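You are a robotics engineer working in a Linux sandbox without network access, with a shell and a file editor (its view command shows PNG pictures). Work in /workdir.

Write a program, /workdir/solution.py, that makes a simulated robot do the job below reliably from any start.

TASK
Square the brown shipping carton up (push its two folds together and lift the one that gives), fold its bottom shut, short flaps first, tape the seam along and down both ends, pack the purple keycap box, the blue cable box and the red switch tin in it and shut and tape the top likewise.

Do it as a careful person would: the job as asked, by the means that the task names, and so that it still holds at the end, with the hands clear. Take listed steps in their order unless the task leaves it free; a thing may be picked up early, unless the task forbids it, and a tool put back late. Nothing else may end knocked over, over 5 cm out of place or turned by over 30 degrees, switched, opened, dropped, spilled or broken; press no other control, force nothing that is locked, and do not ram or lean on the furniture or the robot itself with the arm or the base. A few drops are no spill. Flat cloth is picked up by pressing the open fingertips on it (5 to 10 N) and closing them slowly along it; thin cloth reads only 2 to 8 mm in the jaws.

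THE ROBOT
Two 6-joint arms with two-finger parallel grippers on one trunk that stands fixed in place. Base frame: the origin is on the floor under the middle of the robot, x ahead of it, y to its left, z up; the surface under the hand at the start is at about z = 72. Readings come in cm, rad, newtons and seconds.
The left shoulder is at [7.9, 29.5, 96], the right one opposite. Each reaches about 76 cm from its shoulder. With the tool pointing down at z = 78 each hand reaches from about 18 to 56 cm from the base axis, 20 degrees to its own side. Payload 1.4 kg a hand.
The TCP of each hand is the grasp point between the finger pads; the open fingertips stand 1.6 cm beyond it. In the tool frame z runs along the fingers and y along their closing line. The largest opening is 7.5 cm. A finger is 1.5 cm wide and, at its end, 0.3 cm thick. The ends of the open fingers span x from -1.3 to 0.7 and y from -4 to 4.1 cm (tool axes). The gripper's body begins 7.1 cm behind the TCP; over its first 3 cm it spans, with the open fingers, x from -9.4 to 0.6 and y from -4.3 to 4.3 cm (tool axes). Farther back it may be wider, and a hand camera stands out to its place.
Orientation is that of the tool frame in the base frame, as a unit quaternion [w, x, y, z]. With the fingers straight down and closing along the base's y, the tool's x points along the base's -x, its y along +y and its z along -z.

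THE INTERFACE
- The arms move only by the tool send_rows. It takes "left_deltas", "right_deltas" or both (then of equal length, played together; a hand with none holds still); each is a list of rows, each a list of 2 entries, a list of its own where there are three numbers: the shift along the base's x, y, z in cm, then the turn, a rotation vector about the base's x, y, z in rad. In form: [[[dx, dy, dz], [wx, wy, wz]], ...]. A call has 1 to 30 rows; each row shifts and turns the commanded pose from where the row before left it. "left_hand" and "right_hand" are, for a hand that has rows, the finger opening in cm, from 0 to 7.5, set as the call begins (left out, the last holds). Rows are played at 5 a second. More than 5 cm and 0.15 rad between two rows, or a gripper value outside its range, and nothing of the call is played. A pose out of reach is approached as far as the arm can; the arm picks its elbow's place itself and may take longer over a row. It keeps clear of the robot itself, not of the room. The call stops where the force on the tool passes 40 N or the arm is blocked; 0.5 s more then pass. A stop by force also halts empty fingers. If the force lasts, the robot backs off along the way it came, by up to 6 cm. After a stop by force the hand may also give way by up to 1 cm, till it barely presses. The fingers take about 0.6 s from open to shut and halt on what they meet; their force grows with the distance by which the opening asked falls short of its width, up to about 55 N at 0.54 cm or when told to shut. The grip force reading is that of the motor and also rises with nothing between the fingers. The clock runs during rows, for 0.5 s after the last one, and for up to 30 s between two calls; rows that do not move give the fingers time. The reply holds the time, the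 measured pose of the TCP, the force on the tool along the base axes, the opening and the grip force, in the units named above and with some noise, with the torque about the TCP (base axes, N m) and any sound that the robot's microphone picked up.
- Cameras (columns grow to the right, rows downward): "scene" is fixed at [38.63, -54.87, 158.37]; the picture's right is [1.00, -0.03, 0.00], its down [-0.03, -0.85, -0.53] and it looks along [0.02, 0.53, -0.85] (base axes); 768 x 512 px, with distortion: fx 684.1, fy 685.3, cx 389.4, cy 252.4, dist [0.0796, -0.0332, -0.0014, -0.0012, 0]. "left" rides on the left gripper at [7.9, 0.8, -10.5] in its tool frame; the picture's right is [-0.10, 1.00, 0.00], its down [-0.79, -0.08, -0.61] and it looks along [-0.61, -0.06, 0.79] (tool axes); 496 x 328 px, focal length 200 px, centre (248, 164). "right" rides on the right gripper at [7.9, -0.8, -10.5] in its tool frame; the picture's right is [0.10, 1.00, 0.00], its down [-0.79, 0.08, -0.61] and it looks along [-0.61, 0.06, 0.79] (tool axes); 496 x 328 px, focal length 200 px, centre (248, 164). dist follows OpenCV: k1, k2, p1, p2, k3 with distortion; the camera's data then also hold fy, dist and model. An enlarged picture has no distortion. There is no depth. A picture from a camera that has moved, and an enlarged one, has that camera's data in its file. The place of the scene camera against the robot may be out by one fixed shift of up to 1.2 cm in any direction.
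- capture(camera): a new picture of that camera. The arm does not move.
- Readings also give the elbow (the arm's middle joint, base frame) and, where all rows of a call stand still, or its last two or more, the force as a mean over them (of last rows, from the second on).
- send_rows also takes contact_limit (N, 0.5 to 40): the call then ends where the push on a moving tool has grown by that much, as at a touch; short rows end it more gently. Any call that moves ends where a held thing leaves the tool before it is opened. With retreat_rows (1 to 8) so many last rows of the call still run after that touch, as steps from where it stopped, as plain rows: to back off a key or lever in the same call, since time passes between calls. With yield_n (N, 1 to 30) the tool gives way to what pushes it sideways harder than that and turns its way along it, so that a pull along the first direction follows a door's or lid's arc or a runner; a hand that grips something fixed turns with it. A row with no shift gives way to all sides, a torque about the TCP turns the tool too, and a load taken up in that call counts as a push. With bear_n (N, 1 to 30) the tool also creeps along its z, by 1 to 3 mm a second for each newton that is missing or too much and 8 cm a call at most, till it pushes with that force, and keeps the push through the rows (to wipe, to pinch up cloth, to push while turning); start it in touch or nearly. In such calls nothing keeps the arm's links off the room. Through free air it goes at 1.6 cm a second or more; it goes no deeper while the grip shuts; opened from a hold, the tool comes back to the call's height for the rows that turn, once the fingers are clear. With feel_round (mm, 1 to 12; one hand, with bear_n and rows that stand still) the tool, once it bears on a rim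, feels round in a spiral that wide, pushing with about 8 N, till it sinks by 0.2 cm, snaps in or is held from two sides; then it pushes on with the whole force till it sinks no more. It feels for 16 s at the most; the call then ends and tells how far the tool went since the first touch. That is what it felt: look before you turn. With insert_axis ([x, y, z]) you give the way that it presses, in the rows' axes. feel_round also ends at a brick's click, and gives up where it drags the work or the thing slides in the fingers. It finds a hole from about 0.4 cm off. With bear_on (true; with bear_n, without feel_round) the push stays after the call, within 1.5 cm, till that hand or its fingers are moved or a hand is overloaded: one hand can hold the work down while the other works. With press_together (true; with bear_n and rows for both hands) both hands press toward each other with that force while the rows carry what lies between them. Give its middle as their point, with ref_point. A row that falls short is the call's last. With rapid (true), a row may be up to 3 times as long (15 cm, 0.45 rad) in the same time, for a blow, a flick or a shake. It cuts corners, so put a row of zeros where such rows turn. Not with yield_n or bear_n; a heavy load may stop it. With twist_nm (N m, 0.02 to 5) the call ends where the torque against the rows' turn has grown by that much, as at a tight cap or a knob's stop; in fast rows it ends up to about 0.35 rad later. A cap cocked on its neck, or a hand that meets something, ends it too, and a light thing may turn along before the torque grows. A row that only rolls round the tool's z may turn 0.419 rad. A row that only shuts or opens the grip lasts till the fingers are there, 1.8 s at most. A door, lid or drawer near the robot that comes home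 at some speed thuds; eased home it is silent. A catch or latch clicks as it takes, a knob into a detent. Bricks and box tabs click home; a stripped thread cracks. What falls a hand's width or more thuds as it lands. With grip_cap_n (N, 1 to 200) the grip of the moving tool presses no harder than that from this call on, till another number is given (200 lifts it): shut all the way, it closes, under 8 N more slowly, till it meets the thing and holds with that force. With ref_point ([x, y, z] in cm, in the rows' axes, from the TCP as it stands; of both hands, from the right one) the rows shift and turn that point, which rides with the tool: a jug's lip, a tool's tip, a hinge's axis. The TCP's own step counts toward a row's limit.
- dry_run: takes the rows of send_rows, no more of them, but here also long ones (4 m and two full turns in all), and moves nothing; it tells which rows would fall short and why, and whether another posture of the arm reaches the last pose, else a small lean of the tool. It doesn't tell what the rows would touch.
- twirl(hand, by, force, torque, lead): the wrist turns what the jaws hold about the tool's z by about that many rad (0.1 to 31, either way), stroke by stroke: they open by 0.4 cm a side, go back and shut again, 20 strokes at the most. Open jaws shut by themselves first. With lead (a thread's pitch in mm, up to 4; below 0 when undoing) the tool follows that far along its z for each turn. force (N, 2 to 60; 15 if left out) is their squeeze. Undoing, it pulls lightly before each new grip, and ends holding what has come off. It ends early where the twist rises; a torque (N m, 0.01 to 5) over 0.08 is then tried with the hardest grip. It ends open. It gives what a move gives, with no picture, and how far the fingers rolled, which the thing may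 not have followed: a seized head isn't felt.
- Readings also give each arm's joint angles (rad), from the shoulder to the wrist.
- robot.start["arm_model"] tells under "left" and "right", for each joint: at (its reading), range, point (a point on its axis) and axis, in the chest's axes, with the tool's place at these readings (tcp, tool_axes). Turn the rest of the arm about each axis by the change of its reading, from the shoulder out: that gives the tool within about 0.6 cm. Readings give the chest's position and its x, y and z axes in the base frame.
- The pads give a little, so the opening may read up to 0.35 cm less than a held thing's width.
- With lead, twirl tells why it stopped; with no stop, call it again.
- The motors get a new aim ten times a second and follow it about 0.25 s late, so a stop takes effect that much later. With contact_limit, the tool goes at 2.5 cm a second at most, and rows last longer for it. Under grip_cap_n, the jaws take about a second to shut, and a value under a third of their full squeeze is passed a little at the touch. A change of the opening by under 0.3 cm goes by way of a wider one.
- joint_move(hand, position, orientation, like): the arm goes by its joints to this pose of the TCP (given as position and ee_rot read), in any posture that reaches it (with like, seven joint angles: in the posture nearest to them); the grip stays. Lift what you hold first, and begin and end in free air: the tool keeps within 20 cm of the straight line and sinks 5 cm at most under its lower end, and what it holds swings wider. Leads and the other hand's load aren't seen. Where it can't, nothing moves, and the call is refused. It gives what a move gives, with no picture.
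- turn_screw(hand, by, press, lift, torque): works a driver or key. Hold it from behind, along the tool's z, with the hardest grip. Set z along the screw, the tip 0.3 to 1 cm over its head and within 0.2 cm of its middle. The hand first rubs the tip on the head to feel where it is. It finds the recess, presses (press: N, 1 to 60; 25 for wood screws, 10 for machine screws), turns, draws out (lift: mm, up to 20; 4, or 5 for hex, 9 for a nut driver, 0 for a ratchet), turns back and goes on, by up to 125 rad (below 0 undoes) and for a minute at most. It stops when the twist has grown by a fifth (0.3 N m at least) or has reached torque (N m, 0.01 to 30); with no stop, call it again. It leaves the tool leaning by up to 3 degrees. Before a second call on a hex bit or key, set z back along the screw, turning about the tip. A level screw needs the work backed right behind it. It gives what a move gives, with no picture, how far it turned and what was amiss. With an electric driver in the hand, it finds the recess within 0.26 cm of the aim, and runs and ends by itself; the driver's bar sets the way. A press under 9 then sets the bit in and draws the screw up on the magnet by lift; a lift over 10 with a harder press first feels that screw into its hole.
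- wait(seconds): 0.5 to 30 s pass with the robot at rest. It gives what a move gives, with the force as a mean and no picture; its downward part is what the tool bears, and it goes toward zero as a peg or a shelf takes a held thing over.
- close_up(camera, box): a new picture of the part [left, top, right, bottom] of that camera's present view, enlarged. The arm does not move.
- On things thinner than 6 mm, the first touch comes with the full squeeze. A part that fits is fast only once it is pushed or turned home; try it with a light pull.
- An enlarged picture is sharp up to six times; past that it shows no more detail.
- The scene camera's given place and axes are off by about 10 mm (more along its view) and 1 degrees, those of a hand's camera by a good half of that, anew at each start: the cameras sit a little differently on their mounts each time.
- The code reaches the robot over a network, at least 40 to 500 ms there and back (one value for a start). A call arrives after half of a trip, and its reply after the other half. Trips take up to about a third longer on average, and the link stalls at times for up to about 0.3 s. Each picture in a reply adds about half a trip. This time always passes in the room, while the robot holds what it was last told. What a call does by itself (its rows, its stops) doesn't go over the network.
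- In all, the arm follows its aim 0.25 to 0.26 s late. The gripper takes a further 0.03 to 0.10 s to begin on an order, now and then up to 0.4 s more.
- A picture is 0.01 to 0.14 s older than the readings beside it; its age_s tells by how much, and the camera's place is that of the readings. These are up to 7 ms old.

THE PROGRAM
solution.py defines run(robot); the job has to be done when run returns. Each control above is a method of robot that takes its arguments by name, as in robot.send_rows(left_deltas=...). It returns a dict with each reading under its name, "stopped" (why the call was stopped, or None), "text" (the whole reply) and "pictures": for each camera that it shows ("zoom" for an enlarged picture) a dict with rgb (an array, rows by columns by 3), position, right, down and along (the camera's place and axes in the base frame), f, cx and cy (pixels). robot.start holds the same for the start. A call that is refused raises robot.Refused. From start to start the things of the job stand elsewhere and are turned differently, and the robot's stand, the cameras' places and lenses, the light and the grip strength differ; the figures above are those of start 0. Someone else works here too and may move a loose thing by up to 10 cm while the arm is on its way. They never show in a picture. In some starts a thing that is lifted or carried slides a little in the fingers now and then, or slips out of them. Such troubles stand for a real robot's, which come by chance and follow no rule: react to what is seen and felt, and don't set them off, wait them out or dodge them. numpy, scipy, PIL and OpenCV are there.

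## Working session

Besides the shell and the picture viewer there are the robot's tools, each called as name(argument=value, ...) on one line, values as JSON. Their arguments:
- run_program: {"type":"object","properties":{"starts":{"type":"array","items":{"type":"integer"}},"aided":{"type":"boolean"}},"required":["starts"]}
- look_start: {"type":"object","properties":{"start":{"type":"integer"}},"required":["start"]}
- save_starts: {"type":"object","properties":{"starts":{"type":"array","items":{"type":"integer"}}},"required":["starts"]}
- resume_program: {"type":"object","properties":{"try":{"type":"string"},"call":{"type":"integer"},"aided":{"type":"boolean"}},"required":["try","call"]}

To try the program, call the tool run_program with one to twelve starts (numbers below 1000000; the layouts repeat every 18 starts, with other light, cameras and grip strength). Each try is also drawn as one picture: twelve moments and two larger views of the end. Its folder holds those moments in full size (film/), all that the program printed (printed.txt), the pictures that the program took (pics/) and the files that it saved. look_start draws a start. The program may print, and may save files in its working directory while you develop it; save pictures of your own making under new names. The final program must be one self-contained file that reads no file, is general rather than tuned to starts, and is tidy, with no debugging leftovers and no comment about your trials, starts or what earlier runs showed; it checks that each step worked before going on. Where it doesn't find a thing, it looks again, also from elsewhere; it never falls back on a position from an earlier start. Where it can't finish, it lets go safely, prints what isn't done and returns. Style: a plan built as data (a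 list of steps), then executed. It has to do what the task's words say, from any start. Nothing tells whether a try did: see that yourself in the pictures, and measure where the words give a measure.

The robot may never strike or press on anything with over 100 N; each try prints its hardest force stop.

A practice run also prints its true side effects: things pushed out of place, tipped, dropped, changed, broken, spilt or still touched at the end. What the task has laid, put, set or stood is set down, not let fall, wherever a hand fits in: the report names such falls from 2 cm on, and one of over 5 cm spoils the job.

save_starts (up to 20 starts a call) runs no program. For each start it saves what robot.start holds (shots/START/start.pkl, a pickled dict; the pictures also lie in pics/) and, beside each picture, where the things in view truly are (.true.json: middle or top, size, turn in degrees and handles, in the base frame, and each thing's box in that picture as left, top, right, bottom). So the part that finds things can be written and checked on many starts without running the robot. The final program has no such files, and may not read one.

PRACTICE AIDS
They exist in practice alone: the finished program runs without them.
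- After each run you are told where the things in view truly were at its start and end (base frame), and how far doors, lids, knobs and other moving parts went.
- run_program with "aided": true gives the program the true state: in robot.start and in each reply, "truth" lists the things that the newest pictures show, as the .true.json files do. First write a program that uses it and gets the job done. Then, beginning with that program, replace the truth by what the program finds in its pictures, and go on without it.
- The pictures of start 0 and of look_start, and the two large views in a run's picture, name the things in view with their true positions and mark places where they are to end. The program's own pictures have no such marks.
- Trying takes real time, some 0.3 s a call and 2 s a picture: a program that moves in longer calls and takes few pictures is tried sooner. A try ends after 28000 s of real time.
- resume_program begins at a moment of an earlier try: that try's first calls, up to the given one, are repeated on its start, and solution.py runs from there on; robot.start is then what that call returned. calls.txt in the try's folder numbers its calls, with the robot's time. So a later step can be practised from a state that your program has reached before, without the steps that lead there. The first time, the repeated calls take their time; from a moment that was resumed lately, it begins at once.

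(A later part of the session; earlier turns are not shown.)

```bash
cd /workdir/src; cat d_vision.py
```

```text
# ---------------------------------------------------------------- vision

class Picture:
    """A picture with its camera, maps of how much each pixel is of a colour, and a mask of what the robot does not hide."""

    def __init__(self, camera, shot):
        self.camera, self.rgb, self.f = camera, shot['rgb'], shot['f']
        self.centre = vec(shot['cx'], shot['cy']) - .5
        self.pose = self.given = vec(*shot['position']), frame(shot['along'], vec(*shot['right']))
        r, g, b = cv2.split(cv2.GaussianBlur(self.rgb.astype('float32'), (0, 0), .8) + 4)
        self.chroma = np.dstack([np.log(r / b), np.log(g / np.sqrt(r * b))])
        self.light = np.log((r + g + b) / 3)
        self.free = np.ones_like(self.light)
        self.tones, self.q = {}, None

    def balance(self, grey):
        """Make the colour maps, given the chroma of the grey board."""
        warm, green = cv2.split(self.chroma - np.float32(grey))
        lit = ramp(self.light, 3.2, 3.6)
        self.tones = dict(
            card=ramp(warm, .12, .45) * ramp(np.abs(green - .1 * warm), .16, .08) * ramp(warm, 1.4, 1.1),
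            board=ramp(np.hypot(warm / 2, green), .16, .04) * ramp(self.light, 3.7, 4.1),
            purple=ramp(green, -.05, -.35) * ramp(np.abs(warm + .2), .5, .3) * lit,
            blue=ramp(warm, -.1, -.7) * ramp(green, -.25, -.15) * lit,
            red=ramp(green, -.06, -.25) * ramp(warm, .12, .36) * lit,
            tape=ramp(warm, .8, 1.05) * ramp(green, -.15, -.05) * lit,
            bare=ramp(np.abs(warm - .3 * green), .2, .1) * ramp(green, -.1, -.05) * lit)

    def project(self, points, pose=None):
        eye, R = pose or self.pose
        d = (points - eye) @ R
        return self.centre + self.f * d[..., :2] / np.maximum(d[..., 2:], .01)

    def rays(self, pixels, pose):
        return np.c_[(pixels - self.centre) / self.f, np.ones(len(pixels))] @ pose[1].T

    @staticmethod
    def sample(image, pixels):
        grid = np.clip(pixels, -9, 9999).astype('float32').reshape(len(pixels), -1, 2)
        return cv2.remap(image, grid[..., 0], grid[..., 1], cv2.INTER_LINEAR).reshape(pixels.shape[:-1])

    def hide(self, balls, margin):
        depth = (balls[:, :3] - self.pose[0]) @ self.pose[1][:, 2]
        balls, depth = balls[depth > balls[:, 3] + 1], depth[depth > balls[:, 3] + 1]
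        if len(balls):
            ring = np.c_[cos(np.arange(8) * 45), sin(np.arange(8) * 45)]
            pixels = self.project(balls[:, :3])[:, None] + ring * (self.f * (balls[:, 3] + margin) / depth)[:, None, None]
            cv2.fillConvexPoly(self.free, cv2.convexHull(np.clip(pixels, -9999, 9999).reshape(-1, 2).astype('int32')), 0)


def cast(boxes, eye, rays):
    """Depth, face normal and box of each ray's first hit; the depth is a million where it hits nothing."""
    centres, axes, halves = boxes
    start = np.einsum('bi,bij->bj', eye - centres, axes)[:, None]
    way = rays @ axes + 1e-9
    a, b = (-halves[:, None] - start) / way, (halves[:, None] - start) / way
    near = np.minimum(a, b)
    depth = near.max(2)
    depth = np.where((depth < np.maximum(a, b).min(2)) & (depth > 0), depth, 1e6)
    box, ray = depth.argmin(0), np.arange(len(rays))
    face = near[box, ray].argmax(1)
    return depth[box, ray], -axes[box, :, face] * np.sign(way[box, ray, face])[:, None], box


INNER, OUTER, RIM = range(3)                        # an edge within a thing, against the background, of the board


def outline(picture, pose, boxes, pitch):
    """Visible points on the boxes' outlines: their box, place in it, normal in the picture and kind."""
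    centres, axes, halves = boxes
    eyes = np.einsum('bi,bij->bj', pose[0] - centres, axes)
    box, along, places = [], [], []
    for k, (eye, half) in enumerate(zip(eyes, halves)):
        for a, i, j in (0, 1, 2), (1, 2, 0), (2, 0, 1):
            count = int(2 * half[a] / pitch)
            for si, sj in (1, 1), (1, -1), (-1, 1), (-1, -1):
                if (si * eye[i] > half[i]) != (sj * eye[j] > half[j]):
                    points = np.zeros((count, 3))
                    points[:, a], points[:, i], points[:, j] = (2 * np.arange(count) + 1) / max(count, 1) - 1, si, sj
                    box, along, places = box + [k] * count, along + [a] * count, places + [points * half]
    box, places = np.array(box), np.vstack(places)
    points = centres[box] + np.einsum('nij,nj->ni', axes[box], places)
    pixels, depth = picture.project(points, pose), (points - pose[0]) @ pose[1][:, 2]
    tangent = (picture.project(points + axes[box, :, along] * .1, pose) - pixels) * 10
    length, scale = np.linalg.norm(tangent, axis=1) + 1e-9, picture.f / np.maximum(depth, 1)
    normal = tangent[:, ::-1] * (1, -1) / length[:, None]
    inward = picture.project(points + (centres[box] - points) * .01, pose) - pixels
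    normal *= -np.sign((inward * normal).sum(1, keepdims=True))
    (within, face, _), (own, _, hit), (beside, _, _), (beyond, next_face, _) = (
        cast(boxes, pose[0], picture.rays(pixels + normal * scale[:, None] * d, pose)) for d in (-.5, -.02, .08, .5))
    outer = (beyond > 1e5) & (beside > 1e5)
    inner = (beyond < 1e5) & (within < 1e5) & (((face * next_face).sum(1) < .9) | (beyond > depth + 2.5))
    seen = (depth > 4) & ((own > depth - .3) | (hit == box)) & (outer | inner) & (length > scale / 4)
    seen &= picture.sample(picture.free, pixels) > .5
    return box[seen], places[seen], normal[seen], outer[seen].astype(int)


def edge_profiles(picture, tone, pixels, normals, kinds, span):
    """For each point, how much the places along its normal look like the expected edge."""
    line = pixels[:, None] + np.arange(-span - 2, span + 3)[:, None] * normals[:, None]
    aside = (normals[:, ::-1] * (1.5, -1.5))[:, None]

    def along(image):
        return sum(picture.sample(image, line + k * aside) for k in (-1, 0, 1)) / 3

    def fall(v):
        return (v[:, 1:-3] - v[:, 3:-1]) * .6 + (v[:, :-4] - v[:, 4:]) * .5
    colour, free = along(picture.tones[tone]), along(picture.free) > .99
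    inside, outside = colour[:, :-4], colour[:, 4:]
    contrast = np.abs(fall(along(picture.light)))
    contrast /= contrast + .12
    looks = [.7 * ramp(contrast, .15, 1) * inside * outside,
             np.maximum(fall(colour), 0) + .15 * contrast * inside * (1 - .7 * outside),
             np.maximum(fall(along(picture.tones['board'])), 0)]
    return np.choose(kinds[:, None], looks) ** 2 * free[:, :-4] * free[:, 4:]


def search(slopes, profiles, offset, rng, tries=500):
    """A random search for the step that puts most points on edges."""
    span, rows = profiles.shape[1] // 2, np.arange(len(profiles))[:, None]
    strength, ways = np.linalg.svd(slopes, full_matrices=False)[1:]
    ways = np.eye(len(offset)) if len(offset) < 30 else ways[:max(1, (strength > .1 * len(rows) ** .5).sum())]
    slopes, offset, size = slopes @ ways.T, ways @ offset, (tries, len(ways))
    steps = rng.normal(size=size) * rng.uniform(0, 1.3, (tries, 1)) - offset * rng.integers(0, 2, (tries, 1))
    for share in 4, 4, 6, 6, 9, 9, 14, 14, 20, 20:
        blur = max(span / share, 1)
        soft = cv2.GaussianBlur(cv2.dilate(profiles, np.ones((1, int(blur) | 1))), (0, 1), blur * .8)
        table = np.log(.15 + np.pad(soft, ((0, 0), (1, 1))) * min(1 + blur / 4, 2))
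        places = np.clip(np.rint(slopes @ steps.T).astype(int) + span + 1, 0, 2 * span + 2)
        best = steps[np.argsort(2 * ((steps + offset) ** 2).sum(1) - table[rows, places].sum(0))[:40]]
        a, b, c = best[rng.integers(0, 40, (3, tries))]
        jumps = rng.normal(size=size) * (rng.random(size) < 1.5 / len(ways)) * 2.5 / share
        steps = np.vstack([best, a + (b - c) * rng.uniform(0, .8, (tries, 1)) + jumps])
    return steps[0] @ ways


def polish(slopes, profiles, offset, step):
    """Pull the points onto the nearest edges. Gives the step, each point's support and the information matrix."""
    places = np.arange(profiles.shape[1]) - profiles.shape[1] // 2
    for width in 3, 2.5, 2, 1.5, 1.5, 1.2, 1.2:
        now = slopes @ step
        near = profiles * np.exp(-.5 * ((places - now[:, None]) / width) ** 2)
        mass = near.sum(1)
        support = mass / (mass + .3)
        weighted = slopes.T * support / 4
        information = weighted @ slopes + np.eye(len(step))
        pull = (near @ places / (mass + 1e-9) - now) * (1 + 1.2 / width ** 2)
        step = step + np.linalg.solve(information, weighted @ pull - step - offset)
    return step, support, information


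@dataclass
class Fit:
    x: np.ndarray
    spread: np.ndarray
    share: float = 0.                               # of the outline's points that lie on edges
    count: int = 0


def fit_edges(model, guess, spread, pictures, tone='card', spans=(40, 14, 7), pitch=1., start=None):
    """Fit a model's outline to the pictures' edges.

    model(x) gives boxes, the board's rim and the cameras' poses; x is guess + spread @ (unit normal numbers).
    """
    x, rng = np.array(guess if start is None else start, float), np.random.default_rng(0)
    for span in spans:
        boxes, rim, poses = model(x)
        boxes, views = stack(boxes), []
        for picture, pose in zip(pictures, poses):
            box, places, normals, kinds = outline(picture, pose, boxes, pitch)
            shown = np.zeros(len(rim), bool)
            if len(rim):
                pixels = picture.project(rim, pose)
                across = (np.roll(pixels, -1, 0) - pixels)[:, ::-1] * (-1, 1)
                shown = ((rim - pose[0]) @ pose[1][:, 2] > 6) & (picture.sample(picture.free, pixels) > .5)
                shown &= cast(boxes, pose[0], picture.rays(pixels, pose))[0] > 1e5
                normals = np.vstack([normals, across[shown] / np.linalg.norm(across[shown], axis=1, keepdims=True)])
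            views.append((box, places, shown, normals, np.r_[kinds, np.full(shown.sum(), RIM)]))

        def draw(x):
            boxes, rim, poses = model(x)
            centres, axes, _ = stack(boxes)
            return [picture.project(np.vstack([centres[box] + np.einsum('nij,nj->ni', axes[box], places), rim[shown]]), pose)
                    for picture, pose, (box, places, shown, _, _) in zip(pictures, poses, views)]
        drawn = draw(x)
        normals, kinds = np.vstack([view[3] for view in views]), np.concatenate([view[4] for view in views])
        if (kinds != INNER).sum() < 12:
            return Fit(x, spread)
        slopes = np.column_stack([((np.vstack(draw(x + way / 50)) - np.vstack(drawn)) * normals).sum(1) * 50
                                  for way in spread.T])
        profiles = np.vstack([edge_profiles(picture, tone, pixels, *view[3:], span)
                              for picture, pixels, view in zip(pictures, drawn, views) if len(pixels)]).astype('float32')
        offset = np.linalg.lstsq(spread, x - guess, rcond=None)[0]
        step = search(slopes, profiles, offset, rng) if span > 10 else 0 * offset
        step, support, information = polish(slopes, profiles, offset, step)
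        x = x + spread @ step
    found = support[kinds != INNER] > .4
    DEBUG_FIT(pictures, draw(x), support, kinds)
    return Fit(x, spread @ np.linalg.cholesky(np.linalg.inv(information)), found.mean(), int((support > .4).sum()))


def plan_view(pictures, tone, middle, reach, height):
    """A colour map laid onto a level square, 3 px to the cm with rows along x: +1 where it shows, -1 where not."""
    steps = np.arange(-3 * reach, 3 * reach + 1) / 3
    points = np.stack(np.meshgrid(middle[0] + steps, middle[1] + steps, [height], indexing='ij'), -1)[:, :, 0]
    total, weight = 0, 1e-3
    for picture in pictures:
        pixels = picture.project(points)
        rays = points - picture.pose[0]
        steep = picture.sample(picture.free, pixels) * ramp(-rays[..., 2] / np.linalg.norm(rays, axis=2), .35, .9) ** 2
        total, weight = total + steep * (2 * picture.sample(picture.tones[tone], pixels) - 1), weight + steep
    return (total / weight).astype('float32')


def match(plan, middle, shape, turns):
    """The best score, x, y and turn of a shape in a plan view. shape(x, y) is +1 on it and -1 on its surround."""
    half = min(len(plan) // 2, 150)
    x, y = np.mgrid[-half:half + 1, -half:half + 1] / 3
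    far = np.hypot(*(np.indices(plan.shape) - len(plan) // 2)) / 600
    found = []
    for turn in turns:
        kernel = shape(x * cos(turn) + y * sin(turn), y * cos(turn) - x * sin(turn)).astype('float32')
        score = cv2.filter2D(plan, -1, kernel / np.abs(kernel).sum(), borderType=cv2.BORDER_CONSTANT)
        at = np.unravel_index((score - far).argmax(), score.shape)
        found.append((float(score[at]), *(middle[:2] + (vec(*at) - len(plan) // 2) / 3), float(turn)))
    return max(found)


def rectangle(length, width, surround):
    def shape(x, y):
        out = np.maximum(np.abs(x) - length / 2, np.abs(y) - width / 2)
        return 2. * (out < 0) - (out < surround)
    return shape


def gun_shape(x, y):
    out = np.minimum(np.hypot(x, y) - 3.8, np.maximum(np.abs(x + 12.1) - 6.5, np.abs(y + 2.6) - 1.4))
    return 2. * (out < 0) - (out < 1.5)


def blobs(plan, middle, area):
    """x, y and turn of the patches in a plan view that are of about an area."""
    mask = cv2.morphologyEx((plan > 0).astype('uint8'), cv2.MORPH_CLOSE, np.ones((5, 5)))
    found = []
    for contour in cv2.findContours(mask, cv2.RETR_EXTERNAL, cv2.CHAIN_APPROX_SIMPLE)[0]:
        if .25 < cv2.contourArea(cv2.convexHull(contour)) / 9 / area < 2.8:
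            corners = cv2.boxPoints(cv2.minAreaRect(contour))[:, ::-1]
            side = max(np.diff(corners[:3], axis=0), key=norm)
            found.append((*(middle[:2] + (corners.mean(0) - len(plan) // 2) / 3), bearing(side)))
    return found


def nudged(pose, error):
    """A camera's pose, shifted and turned in its own axes."""
    return pose[0] + pose[1] @ error[:3], pose[1] @ spin(error[3:])


class Eyes:
    """The three cameras."""
    SIGHT = vec(-.38, 0, .925)                      # a hand camera's free line of sight, in the tool frame
    LENS = vec(7.9, 0, -10.5)

    def __init__(self, body):
        self.body = body
        self.overview = Picture('scene', body.robot.start['pictures']['scene'])
        self.scene_error = np.zeros(6)
        self.grey = dict.fromkeys(('scene', 'left', 'right'), (-.03, -.02))

    def true_pose(self, picture):
        if picture.camera == 'scene':
            eye, R = self.overview.given
            moved = nudged((eye, R), self.scene_error)
            return picture.given[0] + moved[0] - eye, moved[1] @ R.T @ picture.given[1]
        arm = getattr(self.body, picture.camera)
        (read_p, read_R), (p, R) = arm.chain(picture.q)[2], arm.place(picture.q)
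        turn = R @ read_R.T
        return nudged((p + turn @ (picture.given[0] - read_p), turn @ picture.given[1]), arm.mount)

    def develop(self, camera, shot):
        picture = Picture(camera, shot)
        if camera != 'scene':
            picture.q = getattr(self.body, camera).read
        picture.pose = self.true_pose(picture)
        picture.balance(self.grey[camera])
        picture.hide(np.mgrid[-8:17:4, -42:43:4, 86:91:4, 0:1].reshape(4, -1).T, 1)
        for arm in self.body.arms:
            for i, part in enumerate(arm.parts(arm.read)):
                if arm.name != camera or i != 6:
                    picture.hide(part, .45 if arm.name == camera else 1)
        return picture

    def hand(self, arm):
        return self.develop(arm.name, self.body.call('capture', camera=arm.name)['pictures'][arm.name])

    def scene(self, at=None, width=60):
        """The scene camera's whole view, or so many cm of it round a point."""
        size = vec(*self.overview.light.shape[::-1])
        middle = half = size / 2
        if at is not None:
            half = half * min(1, self.overview.f * width / norm(at - self.overview.given[0]) / size[0])
            middle = np.clip(self.overview.project(at), half, size - half)
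        box = np.rint(np.r_[middle - half, middle + half]).astype(int).tolist()
        return self.develop('scene', self.body.call('close_up', camera='scene', box=box)['pictures']['zoom'])

    def learn_grey(self, pictures, middle):
        """Take each camera's colour cast from the board round a point."""
        points = middle + np.mgrid[-16:17, -30:31, 0:1].reshape(3, -1).T
        for camera in {picture.camera for picture in pictures}:
            own, values = [picture for picture in pictures if picture.camera == camera], []
            for picture in own:
                pixels = picture.project(points)
                warm, green, light, free = (picture.sample(image, pixels) for image in (
                    *cv2.split(picture.chroma), picture.light, picture.free))
                values.append(np.c_[warm, green][(free > .99) & (abs(warm + .05) < .3) & (abs(green + .02) < .1) & (light > 4.2)])
            if sum(map(len, values)) > 50:
                self.grey[camera] = np.median(np.vstack(values), axis=0)
            for picture in own:
                picture.balance(self.grey[camera])

    def locate(self, shape, guess, spread, pictures, **options):
        """Fit the boxes shape(x) to pictures, allowing for what is left of each camera's error."""
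        n = len(guess)
        slack = [(.1, .1, .05) if picture.camera == 'scene' else (.2, .2, .3) for picture in pictures]

        def model(x):
            errors = x[n:].reshape(-1, 3)
            return shape(x[:n]), np.zeros((0, 3)), [nudged(picture.pose, vec(a, b, 0, 0, 0, c))
                                                    for picture, (a, b, c) in zip(pictures, errors)]
        fit = fit_edges(model, np.r_[guess, np.zeros(3 * len(pictures))], np.diag(np.r_[spread, np.ravel(slack)]),
                        pictures, **options)
        return replace(fit, x=fit.x[:n], spread=np.linalg.norm(fit.spread[:n], axis=1))
```

```bash
cd /workdir/src; cat e_job.py f_see.py g_items.py h_gun.py
```

```text
# ---------------------------------------------------------------- the job

SHELF = vec(38, 28, BOARD)          # round here the things to pack wait, clear of the work on the carton
FOLD_AT = 44, -10, 2                # x, y and turn of the carton for folding its flaps
PACK_AT = 38.5, -1, -4              # the same for packing
TAPING_HOLD = ry(-20) @ rz(180) @ DOWN      # the hand in the axes of the gun while it tapes
ITEMS = (Item('purple keycap box', 'purple', (11.5, 5.2, 3.), -6.),
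         Item('blue cable box', 'blue', (9., 5., 3.6), 6.),
         Item('red switch tin', 'red', (5.2, 5.2, 4.2), 0.))


class Job:
    """What is known of the things, and the steps that work on them."""

    def __init__(self, robot):
        self.body = Body(robot)
        self.eyes = Eyes(self.body)
        self.left, self.right = self.body.arms
        self.board = self.carton = self.bare = self.taken_from = self.gun_home = self.gun_hold = None
        self.gun = Gun(None, None, 0)
        self.items = {item.name: replace(item) for item in ITEMS}

    # ---- getting about

    def obstacles(self, floor=BOARD + 6, but=None):
        """The carton, all that lies on the table, and whatever stands behind the board."""
        boxes = [(vec(60, 0, floor - 50), np.eye(3), (100, 200, 50))]
        if self.board is not None:
            axes = rz(self.board[2])
            behind = vec(*self.board[:2], BOARD) + axes @ (X * 25 + ry(25) @ (10, 0, 15))
            boxes += [(behind, axes @ ry(25), (10, 24, 15))] + self.carton.boxes()
        things = [thing for thing in (self.gun, *self.items.values()) if thing.x is not None and thing is not but]
        return stack(boxes + [box for thing in things for box in thing.bulk()])

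    def go(self, arm, goal, gap=None):
        self.body.travel(arm, goal, self.obstacles(), gap)

    def stand_back(self):
        for arm in sorted(self.body.arms, key=lambda arm: -arm.pose[0][2]):
            self.go(arm, arm.away)

    # ---- calibration

    def viewpoints(self, arm, target, count):
        """Postures that see the target with the wrist in as many different positions as can be."""
        rng, boxes, options = np.random.default_rng(1), self.obstacles(BOARD + 11), []
        for _ in range(4000):
            q = rng.uniform((-1.2, -.2, .7, -.2, -1.2, -1.9), (1.2, 1, 2.3, 1.4, 1.2, 1.9))
            R = arm.place(q)[1]
            pose = target - R @ (Eyes.SIGHT * rng.uniform(27, 36) + Eyes.LENS), R
            if (R @ Eyes.SIGHT)[2] < -.45 and arm.margin(pose) > .12 and len(options) < 150:
                q = arm.joints(pose)
                if self.body.room(arm, q, boxes) > 2:
                    options.append(q)
        chosen, information = [], np.eye(15)

        def gain(q):
            J, R = arm.jacobian(q), arm.place(q)[1]
            rows = np.block([[J[:3] * 1.75, np.eye(3), R, np.zeros((3, 3))], [J[3:], np.zeros((3, 6)), R]])
            return rows.T @ rows * 25
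        for _ in range(min(count, len(options))):
            chosen.append(max(options, key=lambda q: np.linalg.slogdet(information + gain(q))[1]))
            information = information + gain(chosen[-1])
        return sorted(chosen, key=lambda q: q[5])

    def calibrate(self):
        """Find board and flat carton, and from many views of them the errors of joints and cameras."""
        body, eyes = self.body, self.eyes
        rest = {arm: arm.read for arm in body.arms}
        self.stand_back()
        pictures, middle = [eyes.scene()], vec(42, -15, BOARD)
        eyes.learn_grey(pictures, middle)
        card = plan_view(pictures, 'card', middle, 60, BOARD + 1)
        score, x, y, turn = match(card, middle, rectangle(24.8, 36, 3), range(-60, 120, 3))
        if score < .5:
            raise Trouble('no flat carton in sight')
        middle = vec(x, y, BOARD)
        plan = np.maximum(*(plan_view(pictures, tone, middle, 52, BOARD) for tone in ('board', 'card')))
        board = match(plan, middle, rectangle(44, 76, 5), range(-12, 13, 2))[1:]

        def model(x):
            self.carton = Carton(*(x[:2] + rz(x[2])[:2, 1] * 7.5), x[2])
            self.board, eyes.scene_error = x[3:6], x[6:12] + np.r_[eyes.overview.given[1][2] * x[12], 0, 0, 0]
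            for arm, errors in zip(body.arms, x[13:].reshape(2, 15)):
                arm.zero, arm.mount = np.radians(errors[:6]), errors[9:]
                arm.shift = errors[6:9] + Z * x[12] + arm.chain(rest[arm])[2][0] - arm.chain(rest[arm] + arm.zero)[2][0]
            return self.carton.boxes(), board_rim(*self.board), [eyes.true_pose(picture) for picture in fitted]
        guess = np.r_[x, y, turn, board, np.zeros(37)]
        arm_spread = [.6, .6, .8, 4, 1.7, .7] + [.4] * 3 + [.4, .4, .6, .5, .5, .5]
        spread = np.diag([2, 2, 3, 2.5, 3, 3, .9, .9, 1.3, .8, .8, .8, .3] + arm_spread * 2)
        fitted = pictures
        state = fit_edges(model, guess, spread, fitted)
        model(state.x)
        views = []
        for arm in body.arms:
            lags = [arm.friction]
            for q in self.viewpoints(arm, self.carton.centre, 8):
                self.body.travel(arm, arm.place(q), self.obstacles(BOARD + 9), 7.5)
                lags.append(arm.lag * arm.slip)
                views.append(eyes.hand(arm))
            arm.friction = np.clip(np.mean(lags, axis=0), .003, .03)
            self.go(arm, arm.away)
        eyes.learn_grey(views, vec(*self.board[:2], BOARD))
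        for picture in views:
            fitted = [picture]
            fit = fit_edges(model, state.x, state.spread * 1.15, fitted, spans=(36, 8), pitch=1.5)
            if fit.share > .6:
                state, pictures = fit, pictures + [picture]
        fitted = pictures
        fit = fit_edges(model, guess, spread, fitted, spans=(8, 6), start=state.x)
        model(fit.x)
        DEBUG_CAL(self, fit, pictures)
        if fit.share < .6 or min(sum(p.camera == arm.name for p in pictures) for arm in body.arms) < 4:
            raise Trouble('the cameras do not agree on where the carton lies')
        for arm in body.arms:
            arm.want = arm.place(arm.q)

    # ---- finding things

    def pictures(self, point, width):
        """Pictures of the cameras that have a point in view."""
        def shows(arm):
            p, R = arm.pose
            way = (point - p) @ R - Eyes.LENS
            return norm(way) < 50 and unit(way) @ Eyes.SIGHT > .6
        return [self.eyes.scene(point, width)] + [self.eyes.hand(arm) for arm in self.body.arms if shows(arm)]

    def inside_board(self, points):
        return ((22, 38) - np.abs((np.atleast_2d(points)[:, :2] - self.board[:2]) @ rz(self.board[2])[:2, :2])).min(1)

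    def ground(self, place):
        """The height from the board's top at which a thing rests."""
        return float(np.interp(self.inside_board(place)[0], (-4, -.3, 0), (-.9, -.1, 0)))

    def spot(self, thing, pictures, middle, reach):
        """Look for an item or the gun round a place in these pictures; tells whether it is there."""
        plan = plan_view(pictures, thing.tone, middle, reach, BOARD + (4.5 if thing is self.gun else 2.5))
        if thing is self.gun:
            places = [match(plan, middle, gun_shape, range(0, 360, 6))[1:]]
        else:
            places = [place for place in blobs(plan, middle, thing.size[0] * thing.size[1])
                      if box_gap(np.array([[*place[:2], BOARD + 3, 0]]), stack(self.gun.bulk())) > 2]
        if thing.x is not None:
            places.insert(0, (thing.x, thing.y, thing.turn))

        def shape(x):
            return replace(thing, x=x[0], y=x[1], turn=x[2], lean=x[3:]).boxes()
        fits = [self.eyes.locate(shape, np.r_[place, self.ground(place), 0, 0], (1, 1, 7, .07, 1, 1), pictures,
                                 tone=thing.tone, spans=(28, 7), pitch=.5) for place in places]
        best = max(fits, key=lambda fit: fit.share * min(fit.count, 40), default=None)
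        DEBUG_SPOT(thing, best)
        if best is None or best.share < .6 or best.count < 20:
            return False
        (thing.x, thing.y, thing.turn), thing.lean = best.x[:3], best.x[3:]
        return True

    def peer(self, arm, point):
        """A hand's picture of a point from high up, on the arm's own side of it."""
        out = point - arm.base
        R = rz(bearing(out)) @ ry(-np.clip((norm(out[:2]) - 45) * 1.2, -10, 30)) @ DOWN
        self.go(arm, (point - R @ (Eyes.SIGHT * 34 + Eyes.LENS), R), 7.5)
        return self.eyes.hand(arm)

    def find(self, thing):
        """Locate an item or the gun: where it was last seen, else all over the board. Gives how far it had moved."""
        known = thing.x is not None
        last = thing.centre if known else vec(*self.board[:2], BOARD) + Y * (-28 if thing is self.gun else 28)
        if not (known and self.spot(thing, self.pictures(last, 60), last, 24)):
            arm = self.right if thing is self.gun else self.left
            for point in last, last + X * 8, last - X * 8, last - Y * arm.sign * 20, last - Y * arm.sign * 35:
                if self.spot(thing, [self.peer(arm, point), self.eyes.scene()], point, 32):
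                    break
            else:
                raise Trouble(f'the {thing.name} is not to be seen')
        return norm(thing.centre - last)

    def survey(self):
        """Find the gun, the things to pack and the bare table left of the work."""
        self.find(self.gun)
        self.go(self.right, self.right.away)
        middle = vec(*self.board[:2], BOARD) + Y * 30
        pictures = [self.eyes.scene(middle, 80)] + [self.peer(self.left, at) for at in (SHELF, SHELF + X * 14, middle + X * 8)]
        for item in self.items.values():
            if not self.spot(item, pictures, middle, 32):
                self.find(item)
        self.bare = cv2.medianBlur(plan_view(pictures, 'bare', SHELF, 30, BOARD - .5), 5)
        keep('survey', *pictures)

    def silhouette_search(self, picture):
        """The place and turn, far round the last known ones, at which the carton best covers the brown in a picture."""
        carton = self.carton
        brown = cv2.resize((picture.tones['card'] - .5) * picture.free, None, fx=.2, fy=.2, interpolation=cv2.INTER_AREA)
        signs = np.mgrid[-1:2:2, -1:2:2, -1:2:2].reshape(3, -1).T
        origin = vec(carton.x, carton.y, 0)
        corners = np.vstack([centre + (signs * half) @ axes.T for centre, axes, half in carton.boxes()]) - origin

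        def cover(change):
            mask = np.zeros_like(brown)
            pixels = picture.project(corners @ rz(change[2]).T + origin + (*change[:2], 0)) / 5
            cv2.fillConvexPoly(mask, cv2.convexHull(np.rint(pixels).astype('int32')), 1)
            return (mask * brown).sum()
        return max(np.mgrid[-14:15:2, -14:15:2, -36:37:12].reshape(3, -1).T, key=cover) + (carton.x, carton.y, carton.turn)

    def see_carton(self, flaps=0., corner=1.5):
        """Locate the carton, with so much doubt about the angles of flaps and corner. Gives how far it had moved."""
        carton, before = self.carton, self.carton.centre

        def shaped(x):
            return replace(carton, x=x[0], y=x[1], turn=x[2], corner=x[3], flaps=x[4:8], lean=x[8:])
        for attempt in range(3):
            if attempt == 2:
                self.stand_back()
            pictures = self.pictures(before, 90 if attempt else 62)
            place = self.silhouette_search(pictures[0]) if attempt else carton.place
            loose = (8 if attempt else 2) * (carton.stance != 'lying') + .5
            fit = self.eyes.locate(lambda x: shaped(x).boxes(), np.r_[place, carton.corner, carton.flaps, 0, 0, 0],
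                                   np.r_[1.2, 1.2, 5, corner, np.broadcast_to(flaps, 4) + loose, .15, .3, .3], pictures)
            DEBUG_CARTON(shaped(fit.x), fit, pictures)
            if fit.share > (.7, .67, .6)[attempt] and fit.count > 30:
                self.carton = shaped(fit.x)
                return self.carton.off(carton.place)
        raise Trouble('the carton is not as it should be')

    def reach(self, goals, gap):
        """Bring the hands to poses, one after the other."""
        body = self.body
        for arm in sorted(goals, key=lambda arm: -body.apart(arm, arm.joints(goals[arm]))):
            if body.apart(arm, arm.joints(goals[arm])) < 0:
                self.go(body.other(arm), body.other(arm).away)
            self.go(arm, goals[arm], gap[arm] if isinstance(gap, dict) else gap)

    def approach(self, look, hovers, gap):
        """Bring the hands to hovers() and look again, until the thing has stayed where it was."""
        self.reach(hovers(), gap)
        for _ in range(4):
            moved = look()
            self.reach(hovers(), gap)
            if moved < 1.5:
                return
        raise Trouble('the thing does not stay where it is')

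    # ---- picking and placing the things to pack

    def surroundings(self, item):
        """What a hand must not touch while it handles an item."""
        return self.obstacles(BOARD - 1.5, item)

    def fits(self, arm, pose, boxes, gap, spare=0):
        """Whether the hand can be at a pose, and come to it from above."""
        return all(arm.margin(at) > .02 + spare / 8 and self.body.room(arm, arm.joints(at), boxes, gap) > .4 + spare / 2
                   for at in (pose, (pose[0] + Z * 3, pose[1])))

    @staticmethod
    def holding(item, grasp):
        """The hand's pose for a grasp: its turn, its leans along and across the item, its offset and its depth."""
        turn, along, across, offset, depth = grasp
        axes = rz(item.turn * (not item.round) + turn)
        return tip(item.centre + axes @ (-offset, 0, item.size[2] / 2 - depth), axes @ rx(across) @ ry(along) @ DOWN)[:2]

    def packing_grasps(self, item):
        """Shallow grasps near one end with the camera raised, with which the hand fits into the carton."""
        return [(turn, 4, 0, max(item.size[0] / 2 - 2.6, 0), 1.7) for turn in range(0, 360, 30 if item.round else 180)]

    def any_grasps(self, item):
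        return sorted(((turn, along, across, 0, 2.2) for turn in range(0, 360, 30 if item.round else 180)
                       for along in range(-40, 31, 10) for across in (0, -8, 8, -16, 16, -24, 24, -32, 32)),
                      key=lambda grasp: abs(grasp[1]) + 6 * abs(grasp[2]))

    def usable(self, item, grasps, spare=0):
        boxes = self.surroundings(item)
        return (grasp for grasp in grasps if self.fits(self.left, self.holding(item, grasp), boxes, 7.5, spare))

    def pick(self, item, grasps):
        """Take an item with the left hand and lift it a little. Gives the grasp that was used."""
        arm, body = self.left, self.body

        def hovers():
            nonlocal grasp
            grasp = next(self.usable(item, grasps, .5), None) or next(self.usable(item, grasps), None)
            if grasp is None:
                raise Trouble(f'no way to take the {item.name}')
            p, R = self.holding(item, grasp)
            return {arm: (p - R[:, 2] * back, R)}
        grasp = None
        for back in 7, 3.8:
            self.approach(lambda: self.find(item), hovers, 7.5)
        p, R = self.holding(item, grasp)
        body.move({arm: (p - R[:, 2] * 2.8, R)})
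        body.settle(arm)
        body.move({arm: (p, R)}, step=.5)
        body.shut(arm, 24)
        self.check_grip(arm, item.size[1], item.name)
        ball = item.size[2] / 2
        spots = np.mgrid[-1:2, -1:2:2, 0:1].reshape(3, -1).T * (vec(*item.size) / 2 - ball) @ rz(item.turn).T + item.centre
        arm.load = 1., (item.centre - p) @ R, np.c_[(spots - p) @ R, np.full(6, ball)]
        self.taken_from = p, R
        body.move({arm: (p - R[:, 2] * 6, R)}, step=1.5)
        self.check_grip(arm, item.size[1], item.name)
        return grasp

    def put_down(self, p, R):
        """Set down what the left hand holds, with the hand at this pose."""
        arm, body = self.left, self.body
        body.travel(arm, (p + Z * 6, R), self.obstacles(BOARD + 3.5))
        body.move({arm: (p + Z * 1.5, R)}, step=1.5)
        body.move({arm: (p, R, -Z * 2)}, step=.4)
        arm.load = None
        body.grip(arm, 7.5)
        body.move({arm: (p - R[:, 2] * 8, R)})

    def check_grip(self, arm, width, name, give=.7):
        if not -give < arm.gap - width < 1.2:
            raise Trouble(f'the {name} is not in the hand')

    def shelf_places(self, item):
        """Level, bare places clear of the work where an item can wait and be taken for packing, nearest first."""
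        others = stack([box for other in self.items.values() if other is not item for box in other.boxes()])
        options = sorted(np.mgrid[26:53:2, 20:42:1.5, 0:360:90].reshape(3, -1).T,
                         key=lambda place: norm(place[:2] - (item.x, item.y)) / 3 - abs(place[0] - SHELF[0]))
        for x, y, turn in options:
            points = np.mgrid[-1:1.1:.25, -1:1.1:.5, 0:1].reshape(3, -1).T * item.size / 2 @ rz(turn).T + (x, y, BOARD)
            inside = self.inside_board(points)
            cells = np.rint(((points - (x, y, 0)) * 1.3 + (x, y, 0) - SHELF)[:, :2] * 3).astype(int) + len(self.bare) // 2
            level, on_board = inside.max() < -1, np.median(inside) > 1.8
            cluttered = (self.bare[tuple(cells.T)] < .05) & (inside < -2)
            if (level or on_board) and (points.min(0)[:2] > (self.board[0] - 21, 19)).all() and cluttered.mean() < .05 \
                    and box_gap(np.c_[points + Z, np.zeros(len(points))], others) > 3.5:
                yield dict(x=x, y=y, turn=turn, lean=vec(-.9 * level, 0, 0))

    def ready(self, item, spare=0):
        """Whether an item lies clear of the work and can be taken for packing."""
        edge = min(centre[1] - np.abs(axes[1]) @ half for centre, axes, half in item.boxes())
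        return edge > 17 and any(self.usable(item, self.packing_grasps(item), spare))

    def set_aside(self, item):
        """Move an item to where it is out of the way and can be taken for packing."""
        arm = self.left
        turn, along, across, offset, depth = self.pick(item, self.any_grasps(item))
        boxes, before, load = self.surroundings(item), dict(vars(item)), arm.load
        arm.load = None
        for place in self.shelf_places(replace(item)):
            vars(item).update(place)
            p, R = self.holding(item, (turn + place['turn'] * item.round, along, across / 2, offset, depth))
            if self.fits(arm, (p, R), boxes, 7.5) and arm.margin((p, R)) > .1 and self.ready(item, 1):
                break
        else:
            vars(item).update(before)
            p, R = self.holding(item, (turn, along, across, offset, depth))
        arm.load = load
        self.put_down(p, R)
        self.find(item)

    def make_room(self):
        """Set the things to pack aside, the nearest first."""
        for item in sorted(self.items.values(), key=lambda item: item.x):
            if not self.ready(item):
                self.set_aside(item)
        for item in self.items.values():
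            if not self.ready(item):
                raise Trouble(f'the {item.name} could not be set aside')
        self.stand_back()

    # ---- the tape gun

    def gun_grasp(self, gun, hold):
        return gun.centre + rz(gun.turn) @ Gun.GRIP, rz(gun.turn) @ hold

    def grasp_gun(self, hold):
        """Lift the gun a little by its handle, the right hand having this orientation in the gun's axes."""
        arm, body = self.right, self.body

        def hovers():
            p, R = self.gun_grasp(self.gun, hold)
            return {arm: (p + Z * 8, R)}
        self.approach(lambda: self.find(self.gun), hovers, 6)
        p, R = self.gun_grasp(self.gun, hold)
        body.move({arm: (p + Z * 4, R)}, step=2)
        body.move({arm: (p, R)}, step=1.2)
        body.settle(arm)
        body.shut(arm)
        self.check_grip(arm, 2.1, Gun.name)
        self.gun_hold = hold
        arm.load = 4.2, (vec(-.25, -1.3, 0) - Gun.GRIP) @ hold, carry(Gun.BALLS, -Gun.GRIP @ hold, hold.T)
        body.move({arm: arm.by(Z * 2.5)}, step=1.2)

    def put_gun(self):
        """Lay the gun down where it is meant to lie."""
        body, arm = self.body, self.right
        p, R = self.gun_grasp(self.gun, self.gun_hold)
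        if norm(arm.pose[0] - p) > 5:
            self.go(arm, (p + Z * 10, R))
        body.move({arm: (p + Z * 2.5, R)}, step=2)
        body.move({arm: (p, R)}, step=.4)
        arm.load = None
        body.move({arm: (p, R)})
        body.grip(arm, 6)
        body.move({arm: (p + Z * 10, R)})

    def move_gun(self, target):
        """Move and turn the lying gun to another place."""
        arm = self.right

        def way(hold):
            a, b = (vec(gun.x, gun.y, wrap(gun.turn)) for gun in (self.gun, target))
            return [self.gun_grasp(Gun(*place, vec(2.5, 0, 0)), hold) for place in np.linspace(a, b, 8)]
        hold = max((ry(lean) @ DOWN for lean in (0, -10, -20)), key=lambda hold: min(.15, *map(arm.margin, way(hold))))
        self.grasp_gun(hold)
        self.body.move({arm: way(hold)})
        self.gun = replace(target)
        self.put_gun()
        say('gun', self.find(self.gun), self.gun.centre - target.centre, self.gun.turn - target.turn)
        if norm(self.gun.centre - target.centre) > 3 or abs(wrap(self.gun.turn - target.turn)) > 12:
            raise Trouble('the tape gun did not go where it should')

    def turn_gun(self):
        """Lay the gun aside, turned so that the hand can take it with the camera toward its nose."""
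        home = self.gun_home = self.gun_home or replace(self.gun)
        options = [Gun(np.clip(home.x, 38, 43), home.y - 5, turn) for turn in range(45, 100, 5)]
        self.move_gun(max(options, key=lambda gun: min(.2, self.right.margin(self.gun_grasp(gun, TAPING_HOLD)))))

    def return_gun(self):
        self.move_gun(self.gun_home)
```

```bash
cd /workdir/src; cat i_square.py j_flaps.py
```

```text
    # ---- opening the carton

    def feel_board(self, fingers):
        """Lower the fingertips, whose goals fingers(height) gives, onto the board. Gives the heights that they read there."""
        body = self.body
        body.move(fingers(1.5), step=2)
        body.settle(*body.arms)
        body.move({arm: tip(p + 1.6 * R[:, 2], R, -Z * 3) for arm, (p, R, _) in fingers(0).items()}, step=.3)
        return {arm: arm.tip[2] - BOARD for arm in body.arms}

    def place_flat(self):
        """Bring the flat carton to where both arms reach it well, one fold facing each."""
        end = vec(42, max(self.board[1], -17), 0)
        for _ in range(5):
            (x, y, _), turn = self.carton.centre, self.carton.turn
            if abs(x - end[0]) < 4.5 and -3 < y - end[1] < 8 and abs(turn) < 8:
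                return
            self.slide_flat(end if abs(turn) < 50 else vec(end[0], y, 35 * np.sign(turn)))
        raise Trouble('the flat carton did not go to its place')

    def slide_flat(self, end):
        """Slide the flat carton's middle to an x, y and turn, between two fingertips on its folds or its flaps' edges.

        The left fold is so low that the finger there has to stay on the board.
        """
        body, by_folds = self.body, abs(self.carton.turn) < 50
        edge = Y * 18.2 if by_folds else X * 12.7 * np.sign(self.carton.turn)

        def where():
            return np.r_[(self.carton.centre + self.carton.axes @ unit(edge) * 1.5)[:2], self.carton.turn]

        def finger(arm, place, out, up, press=0):
            way = rz(place[2]) @ unit(edge) * arm.sign
            point = vec(*place[:2], BOARD + up) + way * (norm(edge) + out)
            reach = point - arm.base
            lean = unit(np.cross(reach, Z)) * np.clip((norm(reach[:2]) - 43) * 2, 0, 50) + np.cross(Z, way) * 5
            return tip(point, spin(lean) @ rz(place[2] / 2 if by_folds else bearing(reach)) @ DOWN, -Z * press)

        def beside(place, up):
            return {self.left: finger(self.left, place, .3, up), self.right: finger(self.right, place, 3.3, up)}

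        def clamp(place, left, right):
            return {self.left: finger(self.left, place, left, floor[self.left] + (0 if by_folds else .5), 1.2 * by_folds),
                    self.right: finger(self.right, place, right, floor[self.right] + (.3 if by_folds else .5))}
        self.approach(self.see_carton, lambda: beside(where(), 7), 0)
        start = where()
        floor = self.feel_board(lambda up: beside(start, up))
        body.both([clamp(start, .3, 3.3), clamp(start, .3, -.5), clamp(start, -1.2, -1.2)], step=.6)
        say('clamped', *[(arm.tip - (*start[:2], BOARD + floor[arm])) @ rz(start[2]) for arm in body.arms], truth()[:26])
        body.both([clamp(place, -1.2, -1.2) for place in np.linspace(start, end, 14)], step=.8)
        say('slid', *[(arm.tip - (*end[:2], BOARD + floor[arm])) @ rz(end[2]) for arm in body.arms], truth()[:26])
        body.both([clamp(end, .3, .3), clamp(end, 1, 1), {arm: finger(arm, end, 1.5, 9) for arm in body.arms}], step=1)
        self.carton = Carton(*(end + rz(end[2]) @ Y * 7.5))
        self.see_carton()

    def square(self):
        """Push the two folds together, lift the right one, and fold the tube past square so that it stays open."""
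        body, left, right = self.body, self.left, self.right

        def stop(up, lean=35, push=(0, 0, 0)):
            axes = self.carton.axes
            return tip(vec(*self.carton.at(0, 11.5, 0)[:2], BOARD + up), axes @ rx(-lean) @ DOWN, axes @ push)

        def pusher(out, up, force=0):
            axes = self.carton.axes
            return tip(vec(*self.carton.at(0, -26 - out, 0)[:2], BOARD + up), axes @ DOWN, axes @ Y * force)

        def squeeze(force, up):
            body.move({left: stop(floor[left], push=(0, -.8 * force, -4)), right: pusher(-1.6, floor[right] + up, force)},
                      step=.5, hold=2)
            say(round(force), carton.local(left.tip), carton.local(right.tip), right.felt(right.tip), '%.2f' % right.lag[4], truth()[:40])

        def lifter(angle, force):
            spoke = vec(0, -cos(angle), sin(angle))
            fold = vec(0, -10.6, .3) + spoke * 15.4
            R = carton.axes @ ry(-min(angle, 90) / 3) @ rx(-min(angle, 100) / 3.6) @ DOWN
            push = carton.axes @ unit(unit(fold - (0, 11.5, 0)) * .8 + spoke * .2) * -force
            return tip(carton.at(*fold) + R[:, 2] * min(2, 1 + angle / 40) - R[:, 1] * .6 + push * .11, R, push)

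        def swing(*arc):
            body.both([{left: stop(floor[left], 35 + angle / 6, (0, -.8 * lifter(angle, force)[2][1], -2)),
                        right: lifter(angle, force)} for angle, force in arc], step=.6)
            say(arc[-1], norm(left.tip - right.tip), carton.local(left.tip), truth()[:40])
        self.see_carton()
        self.place_flat()
        self.approach(self.see_carton, lambda: {left: stop(7), right: pusher(1.5, 7)}, 0)
        carton = self.carton
        floor = self.feel_board(lambda up: {left: stop(up), right: pusher(1.5, up)})
        body.move({right: [pusher(1.5, floor[right] + .25), pusher(0, floor[right] + .2, 4)]}, step=.5)
        for force, up in (10, .3), (18, 1.2), (24, 1.2):
            squeeze(force, up)
        force += np.clip((MOST_LAG - abs(right.lag[4])) * 55, 0, 7)
        squeeze(force, 1.2)
        swing((10, force - 3), (15, 22), (20, 20), (30, 17), (45, 12), (65, 7))
        if norm(left.tip - right.tip) > 33.3:
            swing((45, 7), (30, 7), (15, 7), (5, 7), (5, 0))
            raise Trouble('the folds did not give')
        swing((90, 4), (105, 3))
        body.move({left: left.by(vec(0, 12, 14))})
        body.move({right: [lifter(angle, 3) for angle in (112, 120, 127, 133)]}, step=.8)
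        body.call('wait', seconds=15)
        say(truth())
        body.move({right: [lifter(angle, 0) for angle in (125, 115, 105, 97, 90, 82)]}, step=.8)
        body.move({right: right.by(vec(0, -2.5, 4))}, step=1)
        carton.corner = 92
        self.see_carton(corner=8)
        if abs(self.carton.corner - 90) > 20:
            raise Trouble('the carton did not open')

    def stand(self):
        """Tip the tube up by a bottom flap and stand it on its top flaps."""
        body, arm = self.body, self.right

        def fork(pivot, tilt, gap, depth=5, shift=(0, 0, 0)):
            """The upper flap's edge rests on the lower finger while the tube is tipped about its far edge."""
            axes = self.carton.axes
            R = axes @ ry(np.clip(tilt, 37, 72) - 90) @ rx(12) @ rz(90) @ DOWN
            return tip(pivot + axes @ (ry(tilt) @ (-24.8, 0, 15.5) + shift) + R @ (0, -gap / 2, depth), R)

        def lying(*way):
            return fork(self.carton.at(12.4, 15 * cos(self.carton.corner), 0), *way)
        self.approach(self.see_carton, lambda: {arm: lying(0, 6.5, 5, (-5.5, 0, 6))}, 6.5)
        stood = Carton(FOLD_AT[0] - 2, min(self.carton.y, -5), self.carton.turn, 'standing', 95)
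        foot = vec(stood.x, stood.y, BOARD) - stood.axes[:, 0] * 7.8
        body.move({arm: [lying(0, 6.5, 5, (-5.5, 0, 0)), lying(0, 6.5, 5, (-.5, 0, 0))]}, step=1.2)
        body.move({arm: [lying(tilt, 6.5) for tilt in (10, 20)]}, step=1.2)
        say('forked', truth())
        for tilt, gap in (28, 4), (34, 2), (38, 0):
            body.move({arm: lying(tilt, gap)}, {arm: gap}, step=.8, hold=2, grip_cap_n=200)
        say('pinch', arm.gap, truth())
        self.check_grip(arm, CARD, 'bottom flap', .2)
        body.move({arm: [arm.by(Z * 2), fork(foot + Z * 2, 72, 0)]}, step=1.5)
        body.move({arm: fork(foot, 72, 0)}, step=.7)
        say('72', truth())
        self.carton = stood
        body.grip(arm, 2.5)
        body.move({arm: [fork(foot, tilt, 0, 4) for tilt in (78, 84, 90)]}, step=.8)
        body.move({arm: arm.by(vec(-1, 0, 7), ry(-10))})
        self.see_carton(corner=8)

    # ---- folding the upper flaps

    def panels(self, *without):
        """The board and the carton but for some of its upper flaps."""
        boxes = [box for k, box in enumerate(self.carton.boxes()) if (k - 1) / 3 not in without]
        return stack(boxes + [(vec(60, 0, BOARD - 50), np.eye(3), (100, 200, 50))])

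    def ease(self, arm, goals, boxes, gap):
        """How well an arm keeps from its joints' ends and from boxes along a way."""
        margin = min(map(arm.margin, goals))
        if margin < -.15:
            return margin * 10
        return min(margin * 10, *(self.body.room(arm, arm.joints(goal), boxes, gap) for goal in goals))

    def on_flap(self, i, angle, reach, shift, R):
        """Fingertips on a flap at an angle (None: as it stands), so far from its hinge and shifted along that.

        R is the hand's orientation on the upright flap.
        """
        middle, axis, _ = self.carton.hinge(i)
        fold = spin(axis * (self.carton.flaps[i] if angle is None else angle))
        return tip(middle + fold @ Z * reach + shift, fold @ R)

    def carry_by_ends(self, place):
        """Pinch both upright short flaps, and by them bring the carton to a place and true its corners."""
        body = self.body

        def pinches(carton, up):
            goals = {}
            for arm, i in (self.left, LEFT_END), (self.right, RIGHT_END):
                middle, axis, _ = carton.hinge(i)
                goals[arm] = tip(middle + Z * (4.5 + up), frame(Z, axis * arm.sign) @ ry(-25) @ DOWN)
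            return goals
        self.approach(lambda: self.see_carton(corner=4), lambda: pinches(self.carton, 6), 5)
        start, end = self.carton, replace(self.carton, x=place[0], y=place[1], turn=place[2], corner=90)
        body.move(pinches(start, 4))
        body.settle(*body.arms)
        body.move(pinches(start, 0), step=1.5)
        body.move({}, dict.fromkeys(body.arms, 0), hold=4)
        say('ends', self.left.gap, self.right.gap, truth())
        for arm in body.arms:
            self.check_grip(arm, CARD, 'short flap', .2)
        a, b = (vec(carton.x, carton.y, carton.turn, carton.corner) for carton in (start, end))
        stages = [pinches(replace(start, x=x, y=y, turn=turn, corner=corner), .8) for x, y, turn, corner in np.linspace(a, b, 6)]
        stages.append(pinches(end, 0))
        body.both(stages, step=1, turn=3)
        say('past', truth())
        body.move({}, dict.fromkeys(body.arms, 4), hold=3)
        body.move(pinches(end, 6))
        self.carton = end
        if self.see_carton(corner=4) > 3 or abs(self.carton.corner - 90) > 9:
            raise Trouble('the carton does not stand square in its place')

    def have_at(self, place):
        """See that the carton stands at a place."""
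        self.see_carton(5)
        if self.carton.off(place) > 3.5:
            loose = self.carton.stance == 'standing' and self.carton.flaps[[LEFT_END, RIGHT_END]].min() < 20
            (self.carry_by_ends if loose else self.slide_carton)(place)

    def crease(self, i):
        """Pinch a short flap and bend it in, so that it stays leaning."""
        body, arm = self.body, self.right

        def way(pitch, shift, stages):
            across = self.carton.hinge(i)[1] * (1 if i == LEFT_END else -1)
            return [self.on_flap(i, angle, reach, across * shift, frame(Z, across) @ ry(pitch) @ DOWN) for angle, reach in stages]
        above, pinch, bend = (None, 10), (None, 5), [(angle, 5) for angle in (13, 27, 40, 54)]
        back, off = [(40, 5), (27, 5)], (27, 11)
        self.have_at(FOLD_AT)
        self.go(self.left, self.left.away)
        boxes = self.panels(i)
        style = max(((pitch, shift) for pitch in (0, -10, -20, -30, -38) for shift in (-2, 0, 2)),
                    key=lambda option: self.ease(arm, way(*option, [above, pinch, *bend, off]), boxes, 3.5))
        say('crease', arm.name, style, self.ease(arm, way(*style, [above, pinch, *bend, off]), boxes, 3.5))
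        self.approach(lambda: self.see_carton(np.eye(4)[i] * 5), lambda: {arm: way(*style, [above])[0]}, 3.5)
        body.move({arm: way(*style, [above, pinch])}, step=1.5)
        body.shut(arm)
        self.check_grip(arm, CARD, 'short flap', .2)
        body.move({arm: way(*style, bend)}, turn=4.5, hold=15)
        say(truth())
        body.move({arm: way(*style, back)})
        body.grip(arm, 3.5)
        body.move({arm: way(*style, [off])})
        self.carton.flaps[i] = 27

    def fold_ends(self):
        """Press both short flaps down at once, well past level so that they stay nearly shut."""
        body = self.body

        def fingers(angle, off=.7, reach=6, force=0):
            carton, goals = self.carton, {}
            for arm, i in (self.left, LEFT_END), (self.right, RIGHT_END):
                middle, axis, inward = carton.hinge(i)
                fold = spin(axis * angle)
                R = carton.axes @ ry(-5) @ rx(-arm.sign * np.interp(angle, (0, 60), (32, 42))) @ rz(-90 * arm.sign) @ DOWN
                goals[arm] = tip(middle + fold @ (Z * reach - inward * (off + .3)), R, fold @ inward * force * ramp(angle, 10, 40))
            return goals

        def sweep(angles, force, step):
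            body.both([fingers(angle, force=force) for angle in angles], step=step, hold=2)
        self.approach(lambda: self.see_carton((5, 0, 5, 0)), lambda: fingers(0, 3, 11), 7.5)
        body.move(fingers(0, 1.5))
        body.settle(*body.arms)
        for angles in (10, 20, 30, 40), (50, 60), (75, 90), (105, 118):
            sweep(angles, 5.5, .8)
            say(angles[-1], truth(), *[arm.felt(arm.tip) for arm in body.arms])
        body.call('wait', seconds=10)
        sweep((100, 80, 60), 0, 1.2)
        body.move({arm: arm.by(self.carton.axes @ (0, 8 * arm.sign, 7)) for arm in body.arms})
        self.carton.flaps[[LEFT_END, RIGHT_END]] = 72
        self.see_carton((10, 0, 10, 0))
        if self.carton.flaps[[LEFT_END, RIGHT_END]].min() < 50:
            raise Trouble('a short flap did not fold')

    def side_pinch(self, i, angle, depth=3.2):
        """The left hand on the left end of a long flap."""
        along = self.carton.axes[:, 1]
        return self.on_flap(i, angle, 5, along * (10.2 - depth), frame(-Z * cos(79) - along * sin(79), -Z))

    def fold_side(self, i):
        """Pinch a long flap and fold it over the short ones, which the other hand holds down if need be."""
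        body, left, right = self.body, self.left, self.right

        def presser(up, force=0):
            return tip(self.carton.at(-.5, 0, up), self.carton.axes @ ry(-30) @ DOWN, -Z * force)
        self.approach(lambda: self.see_carton(np.eye(4)[i] * 5), lambda: {left: self.side_pinch(i, None, -4)}, 3.5)
        body.move({left: self.side_pinch(i, None, -2)})
        body.settle(left)
        body.move({left: self.side_pinch(i, None)}, step=1.5)
        body.shut(left)
        say('pinch', left.gap, truth())
        self.check_grip(left, CARD, 'long flap', .2)
        first = self.carton.flaps[[FAR_SIDE, NEAR_SIDE]].max() < 20
        if first:
            self.go(right, presser(12), 7.5)
            body.move({right: presser(4)})
            body.settle(right)
            body.move({right: presser(-.8, 2)}, step=1)
            say('held', truth())
        body.move({left: [self.side_pinch(i, angle) for angle in (15, 30, 45)]}, turn=4.5)
        say(45, truth())
        if first:
            body.move({right: [right.by(self.carton.axes @ shift) for shift in ((-2, 0, 12), (0, -18, 12))]})
        body.move({left: [self.side_pinch(i, angle) for angle in (60, 78)]}, turn=4.5)
        self.carton.flaps[[LEFT_END, RIGHT_END, i]] = 86, 86, 43
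        self.go(right, right.away)
        body.call('wait', seconds=20)
        say(78, truth())
        body.move({left: [self.side_pinch(i, angle) for angle in (60, 43)]})
        body.grip(left, 2.5)
        body.move({left: self.side_pinch(i, 43, -4)})
        self.see_carton(np.eye(4)[i] * 6)
        if self.carton.flaps[i] < 30:
            raise Trouble('a long flap did not fold')
```

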